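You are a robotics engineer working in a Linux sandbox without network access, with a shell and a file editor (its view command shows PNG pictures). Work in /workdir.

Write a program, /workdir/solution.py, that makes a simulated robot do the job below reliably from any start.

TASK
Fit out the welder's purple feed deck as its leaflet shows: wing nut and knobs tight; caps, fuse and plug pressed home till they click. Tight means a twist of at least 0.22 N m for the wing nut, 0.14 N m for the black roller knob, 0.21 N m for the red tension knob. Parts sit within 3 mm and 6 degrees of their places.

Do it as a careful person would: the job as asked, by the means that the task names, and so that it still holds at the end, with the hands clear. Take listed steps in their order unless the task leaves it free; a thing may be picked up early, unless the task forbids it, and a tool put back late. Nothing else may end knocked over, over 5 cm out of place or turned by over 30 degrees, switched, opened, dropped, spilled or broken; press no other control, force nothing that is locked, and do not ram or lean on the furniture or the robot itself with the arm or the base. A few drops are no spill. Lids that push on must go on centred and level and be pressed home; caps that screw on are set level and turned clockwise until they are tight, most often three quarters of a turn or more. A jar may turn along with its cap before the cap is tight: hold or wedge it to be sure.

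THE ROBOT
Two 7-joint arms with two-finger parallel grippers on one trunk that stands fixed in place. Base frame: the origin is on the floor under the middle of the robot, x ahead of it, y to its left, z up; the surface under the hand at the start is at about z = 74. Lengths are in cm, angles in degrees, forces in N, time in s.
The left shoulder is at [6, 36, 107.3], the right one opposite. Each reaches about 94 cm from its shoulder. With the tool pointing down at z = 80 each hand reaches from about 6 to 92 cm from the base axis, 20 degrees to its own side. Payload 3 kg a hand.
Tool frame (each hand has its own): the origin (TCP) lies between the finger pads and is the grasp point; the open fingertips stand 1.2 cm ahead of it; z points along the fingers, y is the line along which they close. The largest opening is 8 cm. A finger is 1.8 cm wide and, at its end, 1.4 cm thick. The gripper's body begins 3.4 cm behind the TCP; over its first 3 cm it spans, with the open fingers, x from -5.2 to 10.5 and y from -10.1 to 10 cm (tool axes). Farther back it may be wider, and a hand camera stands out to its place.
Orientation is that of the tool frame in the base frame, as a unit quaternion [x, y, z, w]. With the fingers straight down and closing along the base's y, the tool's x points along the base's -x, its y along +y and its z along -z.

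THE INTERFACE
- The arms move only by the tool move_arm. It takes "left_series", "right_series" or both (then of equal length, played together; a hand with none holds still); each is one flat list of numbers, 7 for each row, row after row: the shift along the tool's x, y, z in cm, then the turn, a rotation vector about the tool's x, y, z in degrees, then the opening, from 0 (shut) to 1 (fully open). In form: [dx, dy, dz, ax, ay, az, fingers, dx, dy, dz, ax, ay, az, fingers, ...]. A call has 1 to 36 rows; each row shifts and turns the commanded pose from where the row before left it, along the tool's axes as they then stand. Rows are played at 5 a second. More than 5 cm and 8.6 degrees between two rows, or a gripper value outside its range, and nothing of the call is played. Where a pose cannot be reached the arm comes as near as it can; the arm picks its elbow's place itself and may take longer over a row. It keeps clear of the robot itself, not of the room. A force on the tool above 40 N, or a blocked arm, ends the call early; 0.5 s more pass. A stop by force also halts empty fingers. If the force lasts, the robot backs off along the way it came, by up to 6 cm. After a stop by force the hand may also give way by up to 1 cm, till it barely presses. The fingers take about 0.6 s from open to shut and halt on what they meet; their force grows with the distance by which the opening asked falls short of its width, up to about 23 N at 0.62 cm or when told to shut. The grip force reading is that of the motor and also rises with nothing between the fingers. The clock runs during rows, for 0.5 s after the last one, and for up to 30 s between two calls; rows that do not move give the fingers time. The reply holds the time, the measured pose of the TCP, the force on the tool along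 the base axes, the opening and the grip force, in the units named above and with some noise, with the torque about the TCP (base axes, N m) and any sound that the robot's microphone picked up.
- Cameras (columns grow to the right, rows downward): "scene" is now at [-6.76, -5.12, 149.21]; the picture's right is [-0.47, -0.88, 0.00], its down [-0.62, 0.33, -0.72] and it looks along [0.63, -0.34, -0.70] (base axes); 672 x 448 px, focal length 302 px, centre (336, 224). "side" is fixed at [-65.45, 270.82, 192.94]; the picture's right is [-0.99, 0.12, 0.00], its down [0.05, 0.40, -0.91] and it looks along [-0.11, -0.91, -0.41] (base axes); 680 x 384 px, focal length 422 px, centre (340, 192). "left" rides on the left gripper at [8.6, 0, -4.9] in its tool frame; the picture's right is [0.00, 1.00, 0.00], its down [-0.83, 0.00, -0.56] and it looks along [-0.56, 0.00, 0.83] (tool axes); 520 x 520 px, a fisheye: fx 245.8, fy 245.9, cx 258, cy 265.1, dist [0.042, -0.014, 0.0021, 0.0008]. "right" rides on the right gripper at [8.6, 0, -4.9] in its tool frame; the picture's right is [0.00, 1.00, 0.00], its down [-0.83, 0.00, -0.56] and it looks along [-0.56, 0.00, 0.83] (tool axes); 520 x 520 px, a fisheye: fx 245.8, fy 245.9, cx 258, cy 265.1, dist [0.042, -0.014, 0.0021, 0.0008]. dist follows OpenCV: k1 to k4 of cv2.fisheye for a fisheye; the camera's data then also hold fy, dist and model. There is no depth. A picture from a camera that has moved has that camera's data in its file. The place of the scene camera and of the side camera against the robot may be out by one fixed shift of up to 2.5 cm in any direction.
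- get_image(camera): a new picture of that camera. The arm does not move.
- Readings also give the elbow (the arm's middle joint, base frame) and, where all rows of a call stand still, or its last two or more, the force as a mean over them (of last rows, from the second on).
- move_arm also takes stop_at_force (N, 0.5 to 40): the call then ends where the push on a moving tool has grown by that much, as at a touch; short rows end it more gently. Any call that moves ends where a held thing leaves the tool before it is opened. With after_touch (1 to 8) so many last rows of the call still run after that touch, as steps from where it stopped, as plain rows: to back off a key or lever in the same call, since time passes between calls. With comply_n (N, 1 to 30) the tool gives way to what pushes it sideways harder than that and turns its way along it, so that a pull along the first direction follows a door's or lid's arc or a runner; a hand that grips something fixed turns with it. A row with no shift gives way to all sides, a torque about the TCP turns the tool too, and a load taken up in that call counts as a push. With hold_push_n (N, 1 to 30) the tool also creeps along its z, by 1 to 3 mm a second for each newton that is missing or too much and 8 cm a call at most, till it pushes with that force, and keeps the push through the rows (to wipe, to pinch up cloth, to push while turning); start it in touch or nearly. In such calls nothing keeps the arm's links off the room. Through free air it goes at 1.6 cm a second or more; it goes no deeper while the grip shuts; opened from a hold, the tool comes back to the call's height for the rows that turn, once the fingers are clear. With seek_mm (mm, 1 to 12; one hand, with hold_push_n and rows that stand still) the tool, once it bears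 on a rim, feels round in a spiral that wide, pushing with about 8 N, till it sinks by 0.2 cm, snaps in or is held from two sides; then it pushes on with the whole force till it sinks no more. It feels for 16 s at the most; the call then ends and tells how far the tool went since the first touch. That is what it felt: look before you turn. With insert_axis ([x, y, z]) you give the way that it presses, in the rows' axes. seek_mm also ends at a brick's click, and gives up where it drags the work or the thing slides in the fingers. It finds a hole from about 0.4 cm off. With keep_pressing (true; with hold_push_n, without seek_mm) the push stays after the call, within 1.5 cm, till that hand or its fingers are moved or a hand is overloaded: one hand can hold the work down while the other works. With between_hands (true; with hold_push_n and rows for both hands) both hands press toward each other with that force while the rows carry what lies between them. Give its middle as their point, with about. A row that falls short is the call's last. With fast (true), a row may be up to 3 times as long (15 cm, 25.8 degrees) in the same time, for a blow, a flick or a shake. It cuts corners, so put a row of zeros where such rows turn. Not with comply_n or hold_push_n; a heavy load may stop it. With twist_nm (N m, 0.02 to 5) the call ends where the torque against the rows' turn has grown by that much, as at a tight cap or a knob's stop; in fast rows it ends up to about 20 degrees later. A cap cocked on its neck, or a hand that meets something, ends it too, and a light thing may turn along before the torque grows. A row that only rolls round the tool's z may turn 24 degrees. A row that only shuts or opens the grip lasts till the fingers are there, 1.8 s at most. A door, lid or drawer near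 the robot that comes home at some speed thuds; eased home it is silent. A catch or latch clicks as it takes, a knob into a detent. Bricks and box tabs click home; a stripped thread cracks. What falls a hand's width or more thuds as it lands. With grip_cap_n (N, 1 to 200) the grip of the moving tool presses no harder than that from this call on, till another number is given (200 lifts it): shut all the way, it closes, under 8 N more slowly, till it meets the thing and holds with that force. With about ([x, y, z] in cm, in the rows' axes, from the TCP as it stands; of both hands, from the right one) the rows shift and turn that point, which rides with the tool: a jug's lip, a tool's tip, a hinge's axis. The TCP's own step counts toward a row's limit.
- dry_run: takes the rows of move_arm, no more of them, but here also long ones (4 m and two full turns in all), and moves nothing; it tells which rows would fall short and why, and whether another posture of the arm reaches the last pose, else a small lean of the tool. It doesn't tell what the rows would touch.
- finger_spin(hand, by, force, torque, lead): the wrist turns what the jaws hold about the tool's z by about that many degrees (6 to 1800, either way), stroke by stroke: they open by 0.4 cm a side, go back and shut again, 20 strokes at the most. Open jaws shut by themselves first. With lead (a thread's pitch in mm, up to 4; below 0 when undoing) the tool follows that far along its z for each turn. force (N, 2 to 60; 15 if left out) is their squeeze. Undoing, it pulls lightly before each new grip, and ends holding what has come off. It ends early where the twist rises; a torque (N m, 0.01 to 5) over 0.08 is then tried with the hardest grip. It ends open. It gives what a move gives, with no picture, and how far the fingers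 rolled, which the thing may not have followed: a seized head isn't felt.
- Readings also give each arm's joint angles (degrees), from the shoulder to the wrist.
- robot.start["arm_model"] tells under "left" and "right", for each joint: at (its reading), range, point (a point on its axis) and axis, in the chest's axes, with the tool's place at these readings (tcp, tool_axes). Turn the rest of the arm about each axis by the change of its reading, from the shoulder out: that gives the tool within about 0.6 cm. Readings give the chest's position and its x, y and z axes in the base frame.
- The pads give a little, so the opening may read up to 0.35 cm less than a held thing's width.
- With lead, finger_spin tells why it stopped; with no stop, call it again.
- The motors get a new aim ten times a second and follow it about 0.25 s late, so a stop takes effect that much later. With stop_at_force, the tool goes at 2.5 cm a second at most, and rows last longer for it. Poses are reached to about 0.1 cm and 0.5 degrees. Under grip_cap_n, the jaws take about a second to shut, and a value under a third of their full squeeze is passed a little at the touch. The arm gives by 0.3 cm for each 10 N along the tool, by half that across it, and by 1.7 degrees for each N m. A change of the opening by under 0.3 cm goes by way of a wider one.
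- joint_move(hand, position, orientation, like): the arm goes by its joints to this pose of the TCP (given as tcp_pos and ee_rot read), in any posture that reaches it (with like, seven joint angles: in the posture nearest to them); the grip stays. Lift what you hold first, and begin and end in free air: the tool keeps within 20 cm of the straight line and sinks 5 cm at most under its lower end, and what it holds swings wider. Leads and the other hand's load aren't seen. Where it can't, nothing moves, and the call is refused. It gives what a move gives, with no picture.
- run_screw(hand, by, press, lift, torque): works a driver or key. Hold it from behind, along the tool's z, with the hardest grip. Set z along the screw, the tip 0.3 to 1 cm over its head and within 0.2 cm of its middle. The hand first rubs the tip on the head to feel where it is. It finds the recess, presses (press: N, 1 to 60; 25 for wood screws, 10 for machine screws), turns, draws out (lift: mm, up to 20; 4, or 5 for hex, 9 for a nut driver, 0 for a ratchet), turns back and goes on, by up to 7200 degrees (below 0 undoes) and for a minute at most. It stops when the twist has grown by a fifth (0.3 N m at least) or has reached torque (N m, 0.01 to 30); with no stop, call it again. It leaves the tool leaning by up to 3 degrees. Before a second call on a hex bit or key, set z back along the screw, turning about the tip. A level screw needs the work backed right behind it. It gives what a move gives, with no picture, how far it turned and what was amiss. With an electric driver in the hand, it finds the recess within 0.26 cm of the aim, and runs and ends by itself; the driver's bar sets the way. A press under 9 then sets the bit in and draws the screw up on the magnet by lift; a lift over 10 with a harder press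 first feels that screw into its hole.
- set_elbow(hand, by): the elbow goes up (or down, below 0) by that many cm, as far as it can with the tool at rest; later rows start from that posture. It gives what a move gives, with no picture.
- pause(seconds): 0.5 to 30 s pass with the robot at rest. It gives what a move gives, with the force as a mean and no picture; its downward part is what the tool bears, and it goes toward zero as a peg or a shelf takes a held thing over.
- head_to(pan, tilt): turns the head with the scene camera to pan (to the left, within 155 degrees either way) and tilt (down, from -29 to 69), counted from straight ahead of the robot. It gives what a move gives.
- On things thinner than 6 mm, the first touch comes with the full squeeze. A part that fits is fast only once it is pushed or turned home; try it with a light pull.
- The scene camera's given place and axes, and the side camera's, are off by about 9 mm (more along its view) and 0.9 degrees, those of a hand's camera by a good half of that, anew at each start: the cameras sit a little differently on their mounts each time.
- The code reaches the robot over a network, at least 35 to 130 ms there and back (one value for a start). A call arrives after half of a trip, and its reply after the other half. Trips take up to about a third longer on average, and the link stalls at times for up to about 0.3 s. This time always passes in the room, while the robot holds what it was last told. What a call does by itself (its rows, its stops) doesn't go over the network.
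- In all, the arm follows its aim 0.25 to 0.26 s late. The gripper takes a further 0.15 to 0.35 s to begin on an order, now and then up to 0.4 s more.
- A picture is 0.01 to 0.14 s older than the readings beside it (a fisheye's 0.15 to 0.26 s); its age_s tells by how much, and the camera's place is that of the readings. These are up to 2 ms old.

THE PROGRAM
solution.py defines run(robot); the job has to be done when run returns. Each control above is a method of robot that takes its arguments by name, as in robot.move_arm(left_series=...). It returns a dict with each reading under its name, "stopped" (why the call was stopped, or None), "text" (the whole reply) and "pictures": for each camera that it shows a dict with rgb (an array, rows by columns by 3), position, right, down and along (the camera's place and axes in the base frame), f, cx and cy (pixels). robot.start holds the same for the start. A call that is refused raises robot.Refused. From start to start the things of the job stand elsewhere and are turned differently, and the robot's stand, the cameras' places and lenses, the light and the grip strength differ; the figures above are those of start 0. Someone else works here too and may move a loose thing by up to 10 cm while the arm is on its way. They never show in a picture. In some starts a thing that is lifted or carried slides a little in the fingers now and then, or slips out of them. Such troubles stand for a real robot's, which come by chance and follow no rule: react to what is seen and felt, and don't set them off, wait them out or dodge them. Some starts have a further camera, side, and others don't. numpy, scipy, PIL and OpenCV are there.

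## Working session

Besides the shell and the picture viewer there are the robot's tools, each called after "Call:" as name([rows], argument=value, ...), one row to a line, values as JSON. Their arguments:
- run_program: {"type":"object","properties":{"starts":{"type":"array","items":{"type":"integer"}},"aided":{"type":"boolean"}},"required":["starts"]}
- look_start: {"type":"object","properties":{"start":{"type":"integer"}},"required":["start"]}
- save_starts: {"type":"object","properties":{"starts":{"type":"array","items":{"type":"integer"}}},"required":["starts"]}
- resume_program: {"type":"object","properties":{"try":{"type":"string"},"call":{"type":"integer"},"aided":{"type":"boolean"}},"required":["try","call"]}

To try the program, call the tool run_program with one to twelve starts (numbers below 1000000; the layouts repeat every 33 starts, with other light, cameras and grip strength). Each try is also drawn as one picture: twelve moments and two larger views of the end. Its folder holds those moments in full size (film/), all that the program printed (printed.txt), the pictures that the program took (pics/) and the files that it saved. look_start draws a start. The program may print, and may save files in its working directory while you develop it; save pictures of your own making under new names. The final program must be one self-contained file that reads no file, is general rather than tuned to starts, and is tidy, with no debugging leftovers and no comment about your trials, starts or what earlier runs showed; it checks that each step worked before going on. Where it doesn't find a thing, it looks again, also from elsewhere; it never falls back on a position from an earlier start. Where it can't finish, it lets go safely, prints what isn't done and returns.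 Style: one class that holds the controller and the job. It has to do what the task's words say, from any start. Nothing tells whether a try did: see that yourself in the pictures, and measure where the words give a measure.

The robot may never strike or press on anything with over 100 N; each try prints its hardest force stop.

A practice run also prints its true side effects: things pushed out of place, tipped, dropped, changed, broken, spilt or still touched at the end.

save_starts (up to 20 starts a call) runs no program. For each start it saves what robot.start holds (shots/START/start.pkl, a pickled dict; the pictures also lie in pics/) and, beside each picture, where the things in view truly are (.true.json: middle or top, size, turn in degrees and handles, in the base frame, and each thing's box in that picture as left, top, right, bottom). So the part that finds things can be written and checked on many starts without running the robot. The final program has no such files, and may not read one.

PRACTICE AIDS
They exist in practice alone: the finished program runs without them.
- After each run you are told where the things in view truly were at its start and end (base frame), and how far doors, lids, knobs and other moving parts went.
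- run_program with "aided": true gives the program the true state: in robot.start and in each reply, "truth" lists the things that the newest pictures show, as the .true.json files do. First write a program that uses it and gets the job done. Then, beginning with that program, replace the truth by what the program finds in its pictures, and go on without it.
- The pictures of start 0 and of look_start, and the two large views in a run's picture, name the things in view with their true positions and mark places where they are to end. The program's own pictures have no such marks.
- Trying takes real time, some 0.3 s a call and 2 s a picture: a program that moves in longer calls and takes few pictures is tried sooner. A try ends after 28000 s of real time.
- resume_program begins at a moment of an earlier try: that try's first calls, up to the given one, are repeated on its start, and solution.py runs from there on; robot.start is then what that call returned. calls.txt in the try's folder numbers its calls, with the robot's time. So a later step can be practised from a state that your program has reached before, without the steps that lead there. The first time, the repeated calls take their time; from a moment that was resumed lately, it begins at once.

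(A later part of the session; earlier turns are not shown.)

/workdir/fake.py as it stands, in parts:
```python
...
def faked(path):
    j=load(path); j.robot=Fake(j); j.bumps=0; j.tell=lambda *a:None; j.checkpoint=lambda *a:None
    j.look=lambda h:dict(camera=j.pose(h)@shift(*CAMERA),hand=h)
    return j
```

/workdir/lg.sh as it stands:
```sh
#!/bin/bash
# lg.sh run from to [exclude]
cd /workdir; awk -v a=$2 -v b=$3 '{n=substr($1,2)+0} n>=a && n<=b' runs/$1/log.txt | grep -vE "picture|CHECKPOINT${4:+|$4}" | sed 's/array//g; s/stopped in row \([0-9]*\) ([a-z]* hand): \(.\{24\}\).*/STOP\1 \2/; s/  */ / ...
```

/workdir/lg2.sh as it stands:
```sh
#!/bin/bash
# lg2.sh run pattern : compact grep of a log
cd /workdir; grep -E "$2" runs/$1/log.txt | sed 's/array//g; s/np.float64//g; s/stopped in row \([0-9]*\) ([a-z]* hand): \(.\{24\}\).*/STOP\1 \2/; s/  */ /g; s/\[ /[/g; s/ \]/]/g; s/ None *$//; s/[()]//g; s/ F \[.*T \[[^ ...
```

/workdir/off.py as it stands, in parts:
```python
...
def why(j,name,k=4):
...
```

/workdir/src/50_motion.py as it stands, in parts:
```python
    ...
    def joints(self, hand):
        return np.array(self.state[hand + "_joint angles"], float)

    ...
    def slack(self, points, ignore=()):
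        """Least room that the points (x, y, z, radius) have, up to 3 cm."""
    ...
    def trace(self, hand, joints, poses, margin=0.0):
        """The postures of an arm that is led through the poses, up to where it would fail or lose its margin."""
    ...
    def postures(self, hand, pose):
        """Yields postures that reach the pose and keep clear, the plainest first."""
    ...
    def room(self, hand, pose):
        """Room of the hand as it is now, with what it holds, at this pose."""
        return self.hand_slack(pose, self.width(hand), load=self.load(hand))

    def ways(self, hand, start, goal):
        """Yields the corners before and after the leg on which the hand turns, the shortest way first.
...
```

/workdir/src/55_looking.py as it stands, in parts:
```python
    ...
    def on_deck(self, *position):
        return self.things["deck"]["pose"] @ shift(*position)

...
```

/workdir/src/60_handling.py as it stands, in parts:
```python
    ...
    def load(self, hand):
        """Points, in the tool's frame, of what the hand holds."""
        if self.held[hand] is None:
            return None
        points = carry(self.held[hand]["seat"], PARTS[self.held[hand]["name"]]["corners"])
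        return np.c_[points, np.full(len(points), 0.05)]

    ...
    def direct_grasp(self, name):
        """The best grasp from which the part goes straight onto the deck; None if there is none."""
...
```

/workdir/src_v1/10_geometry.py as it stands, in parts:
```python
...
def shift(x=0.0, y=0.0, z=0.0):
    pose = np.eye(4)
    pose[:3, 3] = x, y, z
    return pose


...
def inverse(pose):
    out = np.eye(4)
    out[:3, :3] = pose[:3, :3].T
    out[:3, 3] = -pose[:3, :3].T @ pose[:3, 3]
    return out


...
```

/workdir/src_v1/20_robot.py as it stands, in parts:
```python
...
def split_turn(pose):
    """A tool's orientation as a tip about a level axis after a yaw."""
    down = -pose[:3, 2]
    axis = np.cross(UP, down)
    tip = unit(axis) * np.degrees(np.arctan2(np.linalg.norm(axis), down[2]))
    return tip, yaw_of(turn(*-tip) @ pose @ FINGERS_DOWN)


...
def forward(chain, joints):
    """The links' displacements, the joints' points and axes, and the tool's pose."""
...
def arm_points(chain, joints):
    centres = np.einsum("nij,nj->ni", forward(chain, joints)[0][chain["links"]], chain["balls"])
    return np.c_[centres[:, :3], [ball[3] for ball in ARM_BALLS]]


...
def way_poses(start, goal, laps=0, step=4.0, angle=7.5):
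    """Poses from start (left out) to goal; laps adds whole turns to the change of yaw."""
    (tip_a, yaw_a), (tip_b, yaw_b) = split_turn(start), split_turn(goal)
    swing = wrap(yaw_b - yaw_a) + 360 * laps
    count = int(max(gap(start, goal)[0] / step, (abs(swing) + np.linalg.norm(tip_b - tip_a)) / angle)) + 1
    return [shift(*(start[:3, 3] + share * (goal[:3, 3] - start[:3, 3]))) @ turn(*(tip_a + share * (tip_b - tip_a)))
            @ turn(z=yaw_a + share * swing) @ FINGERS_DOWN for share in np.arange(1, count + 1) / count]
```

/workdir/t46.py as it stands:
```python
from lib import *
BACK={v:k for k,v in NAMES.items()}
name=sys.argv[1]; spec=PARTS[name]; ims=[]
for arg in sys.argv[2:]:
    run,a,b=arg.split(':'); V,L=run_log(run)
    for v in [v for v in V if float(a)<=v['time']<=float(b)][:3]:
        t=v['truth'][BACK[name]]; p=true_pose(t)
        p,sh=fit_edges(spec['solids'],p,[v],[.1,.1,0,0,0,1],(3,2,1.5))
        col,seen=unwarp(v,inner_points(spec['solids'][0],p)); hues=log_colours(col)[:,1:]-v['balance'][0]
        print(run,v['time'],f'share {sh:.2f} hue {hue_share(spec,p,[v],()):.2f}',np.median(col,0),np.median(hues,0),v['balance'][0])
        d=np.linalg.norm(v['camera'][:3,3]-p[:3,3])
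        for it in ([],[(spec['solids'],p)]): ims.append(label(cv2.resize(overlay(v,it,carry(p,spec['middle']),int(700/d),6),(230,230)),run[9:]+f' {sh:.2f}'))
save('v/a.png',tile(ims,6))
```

View /workdir/v/a.png

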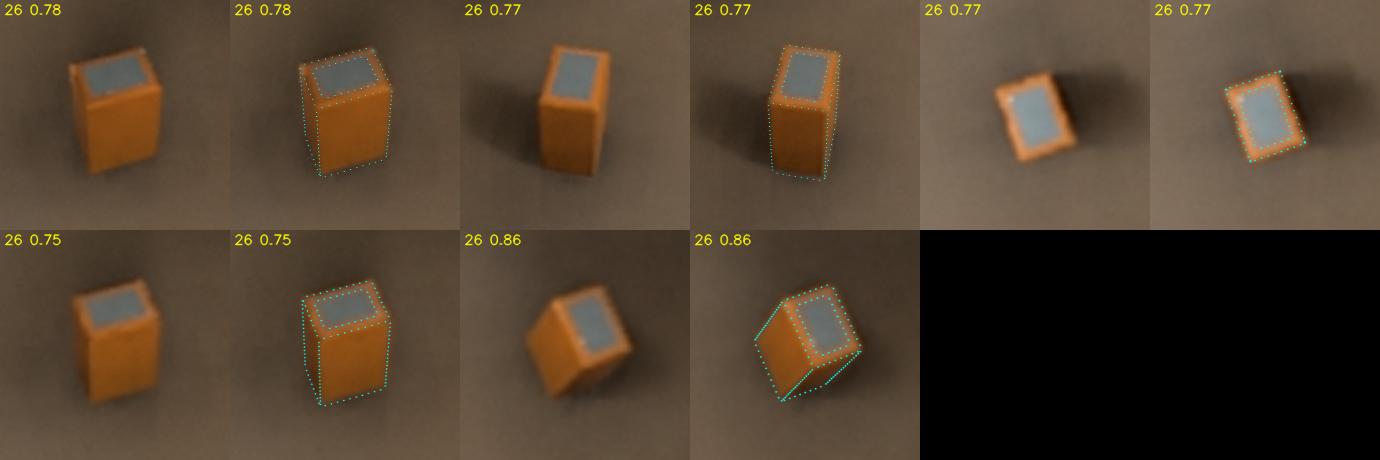

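```bash
cd /workdir && grep -n "blocked" runs/031_start{27,1}/replies.txt | cut -c1-120; ./lg.sh 031_start27 1395 1470 "hold|refit|over|deck seen" | head -40;  ./lg.sh 031_start1 634 1000 "hold|refit|over|deck seen" | head -70
```

```text
runs/031_start27/replies.txt:1422:[1462] move_arm {'right_series': 9} right joints allow a turn about the tool's z of: [
runs/031_start27/replies.txt:1423:[1464] joint_move {'hand': 'right'} the right forearm leant on something, up to 36 N h
runs/031_start27/replies.txt:1424:[1466] joint_move {'hand': 'right'} the right forearm leant on something, up to 60 N h
runs/031_start1/replies.txt:743:[743] move_arm {'right_series': 13} right joints allow a turn about the tool's z of: [32
[1395] 2249.7 TESTDROP fuse plain | at [-23.23 -11.41 5.61] yaw -25.18 F [-0.32 0.12 -0.18] T [0.03 0.01 -0.01] w 2.13 0.10
[1395] 2249.7 TROUBLE test drop
[1403] 2260.4 SEARCH fuse [-23.23 -11.39 0.99] 19 0.83 (90, (([-0.02, 0.01, 0.]), 90)) (([-19.98, -12.71, -0.01]), -130.0, 90)
[1416] 2281.0 SEARCH fuse [-19.99 -12.69 0.59] 13 0.71 (90, (([-0.01, -0.03, -0.]), 90)) (([-19.98, -12.71, -0.01]), -130.0, 90)
[1416] 2281.0 TAKE fuse right lean 30 yaw 140.32 opening 2.80 turns False
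[1426] 2298.1 shut [0. -0. 0.06] | at [-19.39 -13.21 1.56] yaw 140.17 F [0.2 0.17 0.03] T [0. -0.01 0.04] w 1.52 34.80
[1431] 2305.1 REFUSED joint_move [3. -12.3 16.5 168.1 19.9 -17.1 -171.6] [4.02 -9.71 -1.92 146.81 -132.5 -3.38 -35.]
[1432] 2305.1 REFUSED joint_move [3. -12.3 16.5 168.1 19.9 -17.1 -171.6] [-0.31 -9.53 3.03 146. -136.02 -3.96 -30.5]
[1433] 2305.1 REFUSED joint_move [3. -12.3 16.5 168.1 19.9 -17.1 -171.6] [1.65 -9.55 0.75 146.33 -134.44 -3.72 -32.55]
[1434] 2305.1 REFUSED joint_move [3. -12.3 16.5 168.1 19.9 -17.1 -171.6] [4.02 -9.71 -1.92 146.81 -132.5 -3.38 -35.]
[1434] 2305.1 TROUBLE the right hand finds no way to the place of the fuse
[1434] 2305.1 SET DOWN fuse tilt 2.50
[1435] 2305.1 REFUSED joint_move [3. -12.3 16.5 168.1 19.9 -17.1 -171.6] [20.78 -11.05 -20.09 149.53 -122.36 -0.68 -48.27]
[1436] 2305.1 REFUSED joint_move [3. -12.3 16.5 168.1 19.9 -17.1 -171.6] [22.17 -11.2 -21.56 149.72 -121.7 -0.43 -49.17]
[1437] 2305.1 REFUSED joint_move [3. -12.3 16.5 168.1 19.9 -17.1 -171.6] [24.6 -11.5 -24.1 150.06 -120.58 0.04 -50.71]
[1438] 2305.1 REFUSED joint_move [3. -12.3 16.5 168.1 19.9 -17.1 -171.6] [28.05 -11.98 -27.69 150.52 -119.09 0.75 -52.79]
[1438] 2305.1 LEAP [3. -12.3 16.5 168.1 19.9 -17.1 -171.6] [-94.85 -39.63 113.05 169.99 145.59 81.55 29.93] [40.04 -27.54 80.3]
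[1439] 2305.1 REFUSED joint_move [3. -12.3 16.5 168.1 19.9 -17.1 -171.6] [-94.85 -39.63 113.05 169.99 145.59 81.55 29.93]
[1439] 2305.1 LEAP [3. -12.3 16.5 168.1 19.9 -17.1 -171.6] [-106.28 -5.44 109.02 168.87 131.33 54.56 12.38] [40.04 -27.54 83.73]
[1440] 2305.1 REFUSED joint_move [3. -12.3 16.5 168.1 19.9 -17.1 -171.6] [-106.28 -5.44 109.02 168.87 131.33 54.56 12.38]
[1440] 2305.1 LEAP [3. -12.3 16.5 168.1 19.9 -17.1 -171.6] [0.04 1.92 0.8 168.19 130.64 50.69 8.86] [40.04 -27.54 83.73]
[1441] 2305.1 REFUSED joint_move [3. -12.3 16.5 168.1 19.9 -17.1 -171.6] [0.04 1.92 0.8 168.19 130.64 50.69 8.86]
[1441] 2305.1 LEAP [3. -12.3 16.5 168.1 19.9 -17.1 -171.6] [-94.85 -39.63 113.05 169.99 145.59 81.55 29.93] [40.04 -27.54 80.3]
[1442] 2305.1 REFUSED joint_move [3. -12.3 16.5 168.1 19.9 -17.1 -171.6] [-94.85 -39.63 113.05 169.99 145.59 81.55 29.93]
[1443] 2305.1 REFUSED joint_move [3. -12.3 16.5 168.1 19.9 -17.1 -171.6] [22.72 -11.27 -22.13 149.8 -121.44 -0.32 -49.52]
[1444] 2305.1 REFUSED joint_move [3. -12.3 16.5 168.1 19.9 -17.1 -171.6] [24. -11.43 -23.47 149.98 -120.85 -0.07 -50.34]
[1445] 2305.1 REFUSED joint_move [3. -12.3 16.5 168.1 19.9 -17.1 -171.6] [26.25 -11.72 -25.81 150.28 -119.85 0.38 -51.72]
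[1446] 2305.1 REFUSED joint_move [3. -12.3 16.5 168.1 19.9 -17.1 -171.6] [29.44 -12.19 -29.12 150.7 -118.51 1.06 -53.62]
[1446] 2305.1 LEAP [3. -12.3 16.5 168.1 19.9 -17.1 -171.6] [-87.35 -39.71 114.01 169.57 152. 77.87 33.11] [40.05 -24.54 80.3]
[1447] 2305.1 REFUSED joint_move [3. -12.3 16.5 168.1 19.9 -17.1 -171.6] [-87.35 -39.71 114.01 169.57 152. 77.87 33.11]
[1447] 2305.1 LEAP [3. -12.3 16.5 168.1 19.9 -17.1 -171.6] [-99.51 -6.16 109.64 168.42 138.56 53.57 12.64] [40.05 -24.54 83.73]
[1448] 2305.1 REFUSED joint_move [3. -12.3 16.5 168.1 19.9 -17.1 -171.6] [-99.51 -6.16 109.64 168.42 138.56 53.57 12.64]
[1448] 2305.1 LEAP [3. -12.3 16.5 168.1 19.9 -17.1 -171.6] [7.75 -6.95 1.74 169.63 135.25 44.3 14.57] [40.05 -24.54 87.15]
[1449] 2305.1 REFUSED joint_move [3. -12.3 16.5 168.1 19.9 -17.1 -171.6] [7.75 -6.95 1.74 169.63 135.25 44.3 14.57]
[1449] 2305.1 LEAP [3. -12.3 16.5 168.1 19.9 -17.1 -171.6] [-87.35 -39.71 114.01 169.57 152. 77.87 33.11] [40.05 -24.54 80.3]
[1450] 2305.1 REFUSED joint_move [3. -12.3 16.5 168.1 19.9 -17.1 -171.6] [-87.35 -39.71 114.01 169.57 152. 77.87 33.11]
[1451] 2305.1 REFUSED joint_move [3. -12.3 16.5 168.1 19.9 -17.1 -171.6] [3.73 -9.72 -1.58 146.78 -132.7 -3.41 -34.74]
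[1452] 2305.1 REFUSED joint_move [3. -12.3 16.5 168.1 19.9 -17.1 -171.6] [4.17 -9.74 -2.08 146.86 -132.36 -3.35 -35.17]
[1453] 2305.1 REFUSED joint_move [3. -12.3 16.5 168.1 19.9 -17.1 -171.6] [19.77 -10.94 -19.03 149.38 -122.87 -0.87 -47.58]
[1454] 2305.1 REFUSED joint_move [3. -12.3 16.5 168.1 19.9 -17.1 -171.6] [3.73 -9.72 -1.58 146.78 -132.7 -3.41 -34.74]
[634] 1028.2 TESTDROP green cap tilt | at [-17.56 -8.07 5.61] yaw 0.35 F [-0.06 -0.08 0.07] T [0. 0.01 -0.03] w 2.61 0.00
[634] 1028.2 TROUBLE test drop
[644] 1041.2 SEARCH green cap [-17.27 -7.94 1.01] 19 0.78 (180, (([0.1 , -0.02, -0.04]), 180)) (([-9.37, -4.52, 0.01]), -77.0, 180)
[654] 1058.9 SEARCH green cap [-9.47 -4.51 0.65] 13 0.79 (180, (([0.06, -0.03, -0.04]), 180)) (([-9.37, -4.52, 0.01]), -77.0, 180)
[654] 1058.9 TAKE green cap right lean 20 yaw 0.05 opening 2.30 turns False
[660] 1089.1 shut [0.01 0. 0.01] | at [-9.94 -4.51 1.55] yaw 0.12 F [0.21 -0.05 0.05] T [-0.05 -0.01 -0.03] w 1.53 40.40
[663] 1091.4 SET DOWN green cap tilt 107.50
[680] 1122.9 SEARCH green cap [-18.55 -6.39 1.01] 19 0.71 (90, (([0.15, -0.15, -0.05]), 86)) (([-18.87, -5.91, -0.29]), 44.0, 86)
[694] 1148.3 SEARCH green cap [-19.02 -5.78 0.86] 13 0.59 (90, (([0.16, -0.14, -0.05]), 86)) (([-18.87, -5.91, -0.29]), 44.0, 86)
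[704] 1163.1 SEARCH green cap [-19.03 -5.78 0.86] 13 0.68 (90, (([0.06, -0.04, -0.05]), 86)) (([-18.87, -5.91, -0.29]), 44.0, 86)
[704] 1163.1 TAKE green cap right lean 30 yaw -45.22 opening 2.90 turns False
[711] 1179.5 shut [0.02 -0. 0.06] | at [-19.51 -5.17 1.71] yaw -45.28 F [-0.01 -0.09 0.17] T [0. 0. 0.] w 1.51 41.00
[714] 1181.8 SET DOWN green cap tilt 7.50
[731] 1218.2 SEARCH green cap [-18.93 -6.14 1.01] 19 0.79 (180, (([0.04, -0.01, -0.04]), 180)) (([-18.97, -6.11, 0.01]), -112.0, 180)
[743] 1243.4 TROUBLE the right arm was stopped on its way (STOP13 the arm was blocked (for
[752] 1256.8 SEARCH green cap [-18.93 -6.14 1.01] 19 0.81 (180, (([0.03, -0.02, -0.04]), 180)) (([-18.97, -6.11, 0.01]), -112.0, 180)
[765] 1279.4 SEARCH green cap [-19. -6.1 0.65] 13 0.76 (180, (([0.02, -0.03, -0.04]), 180)) (([-18.97, -6.11, 0.01]), -112.0, 180)
[765] 1279.4 TAKE green cap right lean 30 yaw 0.05 opening 2.90 turns False
[775] 1307.2 shut [0.03 0. -0.03] | at [-19.42 -6.13 1.57] yaw 0.00 F [-0.18 -0.09 0.01] T [-0.01 -0.02 0.01] w 1.50 41.10
[778] 1309.5 SET DOWN green cap tilt 97.50
[780] 1311.1 REFUSED joint_move [-74.1 -25.7 113.7 148.5 125.1 2.4 -78.3] [-80.57 -20.84 101.22 166.56 -21.75 -20.32 48.65]
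[782] 1312.6 REFUSED joint_move [-66.2 -8.4 105. 148.6 117.4 -12.5 -79.7] [22.21 -7.62 -12.39 157.56 -90.33 6.43 97.89]
[784] 1316.1 REFUSED joint_move [-77.8 -22.7 115.8 139.6 145.9 -15.1 -42.8] [-43.03 -12.89 59.78 157.59 -81.74 8.39 -199.18]
[785] 1316.1 REFUSED joint_move [-77.8 -22.7 115.8 139.6 145.9 -15.1 -42.8] [-43.03 -12.89 59.78 157.59 -81.74 8.39 -199.18]
[787] 1319.1 REFUSED joint_move [-49.5 -15.8 86.2 139.8 144.6 -22.2 -28.9] [10.51 -20.82 7.01 161.98 -67.15 17.02 -199.58]
[788] 1319.1 REFUSED joint_move [-49.5 -15.8 86.2 139.8 144.6 -22.2 -28.9] [13.01 -20.68 4.52 161.82 -68.23 17.8 -198.9]
[789] 1319.1 REFUSED joint_move [-49.5 -15.8 86.2 139.8 144.6 -22.2 -28.9] [10.51 -20.82 7.01 161.98 -67.15 17.02 -199.58]
[791] 1320.8 REFUSED joint_move [-63.3 -14. 98.8 134.6 143.5 -24.5 -28.9] [18.28 -16.84 -0.03 157.31 -68.4 20.2 -198.44]
[792] 1320.8 REFUSED joint_move [-63.3 -14. 98.8 134.6 143.5 -24.5 -28.9] [-32.71 -31.29 64.48 163.49 13.91 5.42 102.64]
[793] 1320.8 REFUSED joint_move [-63.3 -14. 98.8 134.6 143.5 -24.5 -28.9] [-32.98 -31.54 65.15 163.4 15.74 5.51 101.32]
[794] 1320.8 REFUSED joint_move [-63.3 -14. 98.8 134.6 143.5 -24.5 -28.9] [-33.19 -31.73 65.66 163.33 17.11 5.59 100.32]
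[796] 1324.2 REFUSED joint_move [-85.3 -8.2 116.6 128.1 150.3 -26. -39.6] [-27.09 -21.24 51.33 159.01 -3.21 7.13 112.]
[798] 1325.4 REFUSED joint_move [-80.8 -12.3 112.3 129. 152.5 -25.2 -28.3] [-10.17 -15.23 28.33 156.49 -47.57 12.17 -201.76]
[799] 1325.4 REFUSED joint_move [-80.8 -12.3 112.3 129. 152.5 -25.2 -28.3] [-5.63 -14.53 23.54 156.07 -50.62 13.18 -199.58]
[800] 1325.4 REFUSED joint_move [-80.8 -12.3 112.3 129. 152.5 -25.2 -28.3] [0.82 -13.8 16.87 155.58 -54.07 14.5 -197.14]
[802] 1327.8 REFUSED joint_move [-82.9 -12. 113.8 127. 153.3 -26.8 -29.8] [-6.44 -15.28 24.95 155.37 -45.43 14.05 -203.88]
[804] 1329.5 REFUSED joint_move [-54.1 -15.7 89. 137. 144.7 -18.9 7.4] [8.34 -16.54 7.39 157.36 -73.28 12.7 -157.43]
[805] 1329.5 REFUSED joint_move [-54.1 -15.7 89. 137. 144.7 -18.9 7.4] [11.08 -16.42 4.7 157.24 -74.13 13.4 -156.93]
[806] 1329.5 REFUSED joint_move [-54.1 -15.7 89. 137. 144.7 -18.9 7.4] [8.34 -16.54 7.39 157.36 -73.28 12.7 -157.43]
[808] 1331.4 REFUSED joint_move [-68.1 -14. 101.6 132.5 144.1 -20.6 6.8] [19.48 -13.23 -3.22 153.5 -74.69 16.12 -156.36]
[809] 1331.4 REFUSED joint_move [-68.1 -14. 101.6 132.5 144.1 -20.6 6.8] [26.57 -13.37 -10.12 153.3 -76.18 17.56 -155.57]
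[810] 1331.4 REFUSED joint_move [-68.1 -14. 101.6 132.5 144.1 -20.6 6.8] [28.74 -13.45 -12.23 153.25 -76.62 18.02 -155.35]
[811] 1331.4 REFUSED joint_move [-68.1 -14. 101.6 132.5 144.1 -20.6 6.8] [-10.46 -15.16 26.24 154.89 -65.38 9.59 -162.19]
[812] 1331.4 REFUSED joint_move [-68.1 -14. 101.6 132.5 144.1 -20.6 6.8] [29.37 -13.48 -12.85 153.23 -76.75 18.15 -155.28]
[829] 1361.3 SEARCH green cap [-18.61 -8.74 1.01] 19 0.65 (90, (([-0.01, 0.04, -0.05]), 86)) (([-18.88, -8.91, -0.29]), 137.0, 86)
[842] 1382.9 SEARCH green cap [-18.86 -8.97 0.86] 13 0.57 (90, (([0.01, 0.03, -0.05]), 86)) (([-18.88, -8.91, -0.29]), 137.0, 86)
[855] 1405.9 SEARCH green cap [-18.88 -8.96 0.86] 13 0.59 (90, (([0.01, 0.05, -0.05]), 86)) (([-18.88, -8.91, -0.29]), 137.0, 86)
[864] 1421.7 SEARCH green cap [-21.99 -8.02 1.01] 19 0.76 (90, (([0. , 0.03, -0.05]), 86)) (([-18.88, -8.91, -0.29]), 137.0, 86)
[877] 1442.9 SEARCH green cap [-18.87 -8.96 0.86] 13 0.59 (90, (([0.02, 0.05, -0.05]), 86)) (([-18.88, -8.91, -0.29]), 137.0, 86)
[890] 1466.3 SEARCH green cap [-18.89 -8.98 0.86] 13 0.59 (90, (([0.01, 0.04, -0.05]), 86)) (([-18.88, -8.91, -0.29]), 137.0, 86)
[898] 1479.5 SEARCH green cap [0.01 -8. 6.2] 19 0.00 False (([-18.88, -8.91, -0.29]), 137.0, 86)
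[904] 1486.9 SEARCH green cap [-22.01 9.98 1.01] 19 0.75 (90, (([0. , -0.05, -0.05]), 86)) (([-18.88, -8.91, -0.29]), 137.0, 86)
[915] 1504.4 SEARCH green cap [-18.87 -8.88 0.86] 13 0.65 (90, (([-0.03, -0.01, -0.05]), 86)) (([-18.88, -8.91, -0.29]), 137.0, 86)
[915] 1504.4 TAKE green cap right lean 30 yaw 46.08 opening 2.90 turns False
[927] 1525.4 shut [0.05 0. 0.1] | at [-19.57 -9.65 1.76] yaw 45.96 F [0.43 0.06 0.02] T [0. -0.01 0.01] w 1.46 41.20
[930] 1527.8 SET DOWN green cap tilt 7.50
[932] 1533.8 REFUSED joint_move [-41.3 -19.5 76.2 165.4 50.9 -1.7 60.5] [24.76 -10.4 -17.39 160.42 -81.49 10.71 -199.9]
[949] 1569.5 SEARCH green cap [-18.83 -9.07 1.01] 19 0.85 (180, (([0.04, -0. , -0.04]), 180)) (([-18.98, -8.91, 0.01]), -158.0, 180)
[962] 1590.9 SEARCH green cap [-19.01 -8.92 0.65] 13 0.73 (180, (([0.04, 0.03, -0.04]), 180)) (([-18.98, -8.91, 0.01]), -158.0, 180)
[962] 1590.9 TAKE green cap right lean 30 yaw 0.05 opening 2.90 turns False
[972] 1618.8 shut [0.03 0. -0.04] | at [-19.44 -8.97 1.56] yaw -0.12 F [0.07 0.11 -0.08] T [-0.01 0.02 0.01] w 1.52 41.20
[975] 1621.4 SET DOWN green cap tilt 97.50
[977] 1624.2 REFUSED joint_move [-79.4 -25. 115.2 146.6 136.4 -1.9 -63.4] [-106.97 -2.75 116.74 152.74 -115.7 8.44 -204.51]
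[979] 1627.0 REFUSED joint_move [-72.7 -21.6 106.4 141.5 149. -14.9 -44.2] [-28.95 -14.08 41.24 160.15 -80.65 8.65 -199.19]
[981] 1629.2 REFUSED joint_move [-57.3 -17.2 90.3 138.5 148.3 -25.5 -29.8] [2.07 -23.14 14.64 163.36 -57.6 19.83 -203.8]
[982] 1629.2 REFUSED joint_move [-57.3 -17.2 90.3 138.5 148.3 -25.5 -29.8] [29.67 -22.44 -12.93 161.64 -69.74 28.89 -196.16]
[995] 1652.9 SEARCH green cap [-18.63 -8.56 1.01] 19 0.64 (0, (([0.27, -0.08, 0.16]), 86)) (([-18.98, -8.71, -0.29]), 144.0, 86)
```

```bash
cd /workdir && grep -h "blocked\|leant" runs/031_start*/replies.txt | sed 's/right joints allow[^]]*\]//' | cut -c1-200; ./lg2.sh 031_start27 "^\[14(5[5-9]|6[0-9])\]" | cut -c1-150; cat > t47.py <<'EOF'
from fake import *
j=faked(glob.glob('runs/031_start26/ck_lost_fuse8*.pkl')[0]); print(j.joints('right'),j.aim['right'][:3,3],split_turn(j.aim['right']))
j.spurned=[]; g=j.direct_grasp('red knob'); goal=shift(z=4)@g['tool']; h='right'
print([q for q in j.postures(h,goal)])
for before,after in j.ways(h,j.aim[h],goal):
    P=[p for a,b in zip(before+after,(before+after)[1:]) for p in way_poses(a,b)]
    T=j.trace(h,j.joints(h),P,0); B=j.trace(h,next(j.postures(h,goal)),P[::-1],0)
    print(len(P),len(T),T[-1],len(B),B[-1],'room %.1f'%min(j.room(h,p) for p in P))
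j=load('runs/031_start26/ck_green_cap.pkl'); j.spurned=[]; why(j,'yellow cap'); print({n:(inverse(j.on_deck())@t['pose'])[:2,3] for n,t in j.things.items() if 'leaf' in n})
EOF
python3 t47.py
```

```text
[743] move_arm {'right_series': 13}  the right forearm leant on something, up to 33 N hardest press of base, trunk or arm so far: 33 N stops so far: 1 stopped in row 13 (right hand): the arm was block
[1462] move_arm {'right_series': 9}  the right forearm leant on something, up to 38 N stops so far: 1 stopped in row 4 (right hand): the arm was blocked (forearm on something outside); the commanded p
[1464] joint_move {'hand': 'right'} the right forearm leant on something, up to 36 N hardest press of base, trunk or arm so far: 34 N stops so far: 2 stopped (right hand): the arm was blocked (forearm
[1466] joint_move {'hand': 'right'} the right forearm leant on something, up to 60 N hardest press of base, trunk or arm so far: 58 N stops so far: 3 stopped (right hand): the arm was blocked (forearm
[1455] 2305.1 REFUSED joint_move [3. -12.3 16.5 168.1 19.9 -17.1 -171.6] [18.71 -10.83 -17.91 149.23 -123.39 -1.06 -46.88]
[1456] 2305.1 REFUSED joint_move [3. -12.3 16.5 168.1 19.9 -17.1 -171.6] [20.19 -10.98 -19.47 149.44 -122.65 -0.79 -47.87]
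[1457] 2305.1 REFUSED joint_move [3. -12.3 16.5 168.1 19.9 -17.1 -171.6] [22.78 -11.27 -22.19 149.8 -121.42 -0.31 -49.56]
[1458] 2305.1 REFUSED joint_move [3. -12.3 16.5 168.1 19.9 -17.1 -171.6] [26.46 -11.75 -26.04 150.3 -119.77 0.42 -51.84]
[1462] 2330.9 TROUBLE the right arm was stopped on its way STOP4 the arm was blocked for
[1462] 2330.9 SET DOWN fuse tilt 2.50
[1462] 2330.9 LEAP [-79. 21. 70.2 162.4 131.7 33.1 -47.4] [-34.7 -28.71 68.21 168.08 -73.43 30.9 -33.71] [40.04 -29.24 90.58]
[1463] 2330.9 REFUSED joint_move [-79. 21. 70.2 162.4 131.7 33.1 -47.4] [-34.7 -28.71 68.21 168.08 -73.43 30.9 -33.71]
[1463] 2330.9 LEAP [-79. 21. 70.2 162.4 131.7 33.1 -47.4] [32.93 -15.12 0.06 156.19 -75.47 58.83 -46.16] [45.8 -25.33 99.]
[1464] 2333.8 TROUBLE the right arm was stopped on its way stopped right hand: the arm was blocked forearm on something outside; the commanded pose is
[1464] 2333.8 SET DOWN fuse tilt 2.50
[1464] 2333.8 LEAP [-77.9 21.3 69.1 161.8 126.4 32.3 -44.7] [-34.7 -28.71 68.21 168.08 -73.43 30.9 -33.71] [40.04 -29.24 90.58]
[1465] 2333.8 REFUSED joint_move [-77.9 21.3 69.1 161.8 126.4 32.3 -44.7] [-34.7 -28.71 68.21 168.08 -73.43 30.9 -33.71]
[1465] 2333.8 LEAP [-77.9 21.3 69.1 161.8 126.4 32.3 -44.7] [32.93 -15.12 0.06 156.19 -75.47 58.83 -46.16] [45.8 -25.33 99.]
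[1466] 2337.5 TROUBLE the right arm was stopped on its way stopped right hand: the arm was blocked forearm on something outside; the commanded pose is
[1466] 2337.5 FAILURE fuse the troubles do not end [-17.89, -8.41, 5.79], -17.0, 34
[1466] 2337.5 SET DOWN fuse tilt 2.50
[1466] 2337.5 LEAP [-74.7 18.5 67. 162.2 124.1 34.3 -41.8] [-34.7 -28.71 68.21 168.08 -73.43 30.9 -33.71] [40.04 -29.24 90.58]
[1467] 2337.5 REFUSED joint_move [-74.7 18.5 67. 162.2 124.1 34.3 -41.8] [-34.7 -28.71 68.21 168.08 -73.43 30.9 -33.71]
[1467] 2337.5 LEAP [-74.7 18.5 67. 162.2 124.1 34.3 -41.8] [32.93 -15.12 0.06 156.19 -75.47 58.83 -46.16] [45.8 -25.33 99.]
[-15.2  72.7  19.2  35.2  -3.3  54.6 -40.9] [ 92.34 -44.87  90.1 ] (array([ 12.  , -20.78,   0.  ]), np.float64(29.999999999999986))
[array([-82.58, -20.53, 108.31, 165.46,  68.89,  20.9 , -40.63]), array([-72.89, -40.04, 102.85, 163.83,  83.09,  39.17, -47.37]), array([-67.54, -59.49, 101.55, 163.58,  91.48,  57.6 , -48.35])]
15 1 [-15.2  72.7  19.2  35.2  -3.3  54.6 -40.9] 15 [-156.18  -60.16  132.88   73.9    66.14   54.97  -64.29] room 2.2
17 2 [-14.98  73.18  19.32  34.06  -3.16  55.35 -40.82] 15 [-154.85  -51.14  138.75   85.79   58.89   48.51  -63.1 ] room 2.7
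18 2 [-14.98  73.18  19.32  34.06  -3.16  55.35 -40.82] 2 [-82.58 -20.53 108.31 165.46  68.89  20.9  -40.63] room 2.7
19 2 [-15.04  71.68  19.36  34.03  -3.14  56.82 -40.45] 2 [-82.58 -20.53 108.31 165.46  68.89  20.9  -40.63] room 2.7
22 2 [-14.91  70.61  19.38  32.97  -3.14  58.88 -40.08] 2 [-82.58 -20.53 108.31 165.46  68.89  20.9  -40.63] room 2.7
30 2 [-14.98  73.18  19.32  34.06  -3.16  55.35 -40.82] 30 [-21.92  57.54  23.71  64.1   -5.42  42.76 -40.04] room 2.7
30 2 [-14.98  73.18  19.32  34.06  -3.16  55.35 -40.82] 2 [-82.58 -20.53 108.31 165.46  68.89  20.9  -40.63] room 2.7
31 2 [-14.91  70.63  19.38  33.    -3.14  58.82 -40.09] 2 [-82.58 -20.53 108.31 165.46  68.89  20.9  -40.63] room 2.7
yellow cap [ 33.91 -23.16] 0 deck [ 59.74 -21.  ] 6288 free 352
  0.35 lean 20 yaw 60 turns False [] {'yellow cap': np.float64(0.25)}
  0.35 lean 20 yaw 67 turns False [] {'yellow cap': np.float64(0.26)}
  0.09 lean -15 yaw 116 turns True ['right'] {'table': np.float64(0.09), 'leaflet 1': np.float64(0.16), 'yellow cap': np.float64(0.27)}
  0.09 lean 15 yaw 79 turns True ['right'] {'table': np.float64(0.09), 'yellow cap': np.float64(0.27)}
  0.09 lean -15 yaw 116 turns True ['right'] {'table': np.float64(0.09), 'yellow cap': np.float64(0.2)}
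  0.09 lean 15 yaw 79 turns True ['right'] {'table': np.float64(0.09), 'yellow cap': np.float64(0.2)}
{'leaflet 0': array([24.17, 73.12]), 'leaflet 1': array([20.18,  3.8 ])}
```

```bash
cd /workdir && cat > t48.py <<'EOF'
from fake import *
j=load('runs/031_start27/ck_red_knob.pkl'); h='right'; c=j.chain[h]
print('wall y',j.things['wall']['high'][1],'shoulder',c['points'][0],'table',j.things['table']['low'])
for q in ([-79,21,70.2,162.4,131.7,33.1,-47.4],[-77.9,21.3,69.1,161.8,126.4,32.3,-44.7],[-74.7,18.5,67,162.2,124.1,34.3,-41.8]):
    A=arm_points(c,np.array(q)); T=forward(c,np.array(q)); print(T[3][:3,3],'elbow',T[1][3],'wrist',T[1][4],{n:round(j.slack(A,[o for o in j.things if o!=n]),1) for n in ('wall','table')})
print(A)
j=load(glob.glob('runs/031_start1/ck_lost_green_cap743.pkl')[0]); q=j.joints(h); A=arm_points(c,q); T=forward(c,q); print(q,T[3][:3,3],'elbow',T[1][3],'wrist',T[1][4],j.things['wall']['high'][1],{n:round(j.slack(A,[o for o in j.things if o!=n]),1) for n in ('wall','table')})
EOF
python3 t48.py; grep -n "^\[146[2-6]\]\|^\[14[67]" runs/031_start27/replies.txt | head -3 | cut -c1-100; ls runs/031_start27/film | head -20; python3 t46.py "black knob" 031_start31:1030:1042
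```

```text
wall y -59.823666878819154 shoulder [  6.01 -35.99 107.29] table [  20. -150.   69.]
[ 41.27 -30.06  82.49] elbow [ 16.3  -48.18 135.79] wrist [ 33.13 -38.73 101.58] {'wall': np.float64(-1.9), 'table': 3.0}
[ 41.21 -30.    82.32] elbow [ 16.54 -48.28 135.67] wrist [ 33.46 -38.79 101.51] {'wall': np.float64(-2.0), 'table': 3.0}
[ 41.06 -29.83  82.26] elbow [ 16.8  -46.6  136.24] wrist [ 33.26 -38.43 101.53] {'wall': np.float64(-0.4), 'table': 3.0}
[[  7.02 -39.66 118.67   7.5 ]
 [  7.83 -42.6  127.77   7.5 ]
 [ 10.47 -45.28 135.11   7.5 ]
 [ 17.68 -40.93 137.99   8.  ]
 [ 15.92 -52.27 134.48   8.  ]
 [ 26.51 -45.91 129.15   7.6 ]
 [ 28.39 -44.07 122.22   6.8 ]
 [ 34.46 -46.2  114.57   5.5 ]
 [ 37.45 -45.8  107.94   5.2 ]
 [ 39.   -44.   101.36   6.  ]
 [ 33.26 -38.43 101.53   6.6 ]]
[ -43.3   33.9   70.8  137.   118.3  -20.7 -159.6] [ 46.66 -20.55  85.16] elbow [ 25.83 -43.94 132.01] wrist [ 43.98 -19.23 107.46] -54.74842939571449 {'wall': np.float64(-1.7), 'table': 3.0}
146:[146] move_arm {'left_series': 1} left joints allow a turn about the tool's z of: [290.0, -50.0]
147:[147] get_image {'camera': 'left'} 
1420:[1460] joint_move {'hand': 'right'} 
00_0s.png
01_52s.png
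02_151s.png
03_251s.png
04_399s.png
05_614s.png
06_935s.png
07_1156s.png
08_1422s.png
09_1761s.png
10_2277s.png
11_2662s.png
031_start31 1036.3 share 0.55 hue 0.80 [67.482 69.483 70.971] [-0.018 -0.054] [-0.007  0.034]
031_start31 1039.0 share 0.60 hue 0.81 [50.89  51.719 52.188] [-0.011 -0.047] [-0.007  0.034]
```

```bash
cd /workdir && ls && wc -l src/*.py && cat build.sh
```

```text
__pycache__
ba.py
base0.py
build.sh
data
deck.pkl
dev.py
elbow_all.pkl
exp
exp_head.py
fake.py
geo.py
keep.sh
kin0.py
lg.sh
lg2.sh
lib.py
mont.py
off.py
offj.py
pics
rep.py
runs
runs_006_start1.npy
shots
show.sh
shp.py
solution.py
src
src_v1
start0
t1.py
t10.py
t11.py
t12.py
t13.py
t14.py
t15.py
t16.py
t17.py
t18.py
t19.py
t2.py
t20.py
t21.py
t22.py
t23.py
t24.py
t25.py
t26.py
t27.py
t28.py
t29.py
t3.py
t30.py
t31.py
t32.py
t33.py
t34.py
t35.py
t36.py
t37.py
t38.py
t39.py
t4.py
t40.py
t41.py
t42.py
t43.py
t44.py
t45.py
t46.py
t47.py
t48.py
t5.py
t6.py
t7.py
t8.py
t9.py
tab.py
v
   227 src/10_geometry.py
   171 src/20_robot.py
   136 src/30_shapes.py
   205 src/40_vision.py
   155 src/45_finding.py
    36 src/49_class.py
   275 src/50_motion.py
   130 src/55_looking.py
   145 src/57_searching.py
   119 src/60_handling.py
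   121 src/65_fitting.py
   181 src/70_mounting.py
    93 src/80_job.py
  1994 total
#!/bin/bash
# usage: build.sh [extra files...]
cd /workdir; cat src/[1-8]*.py "$@" > solution.py; python3 -m py_compile solution.py
```

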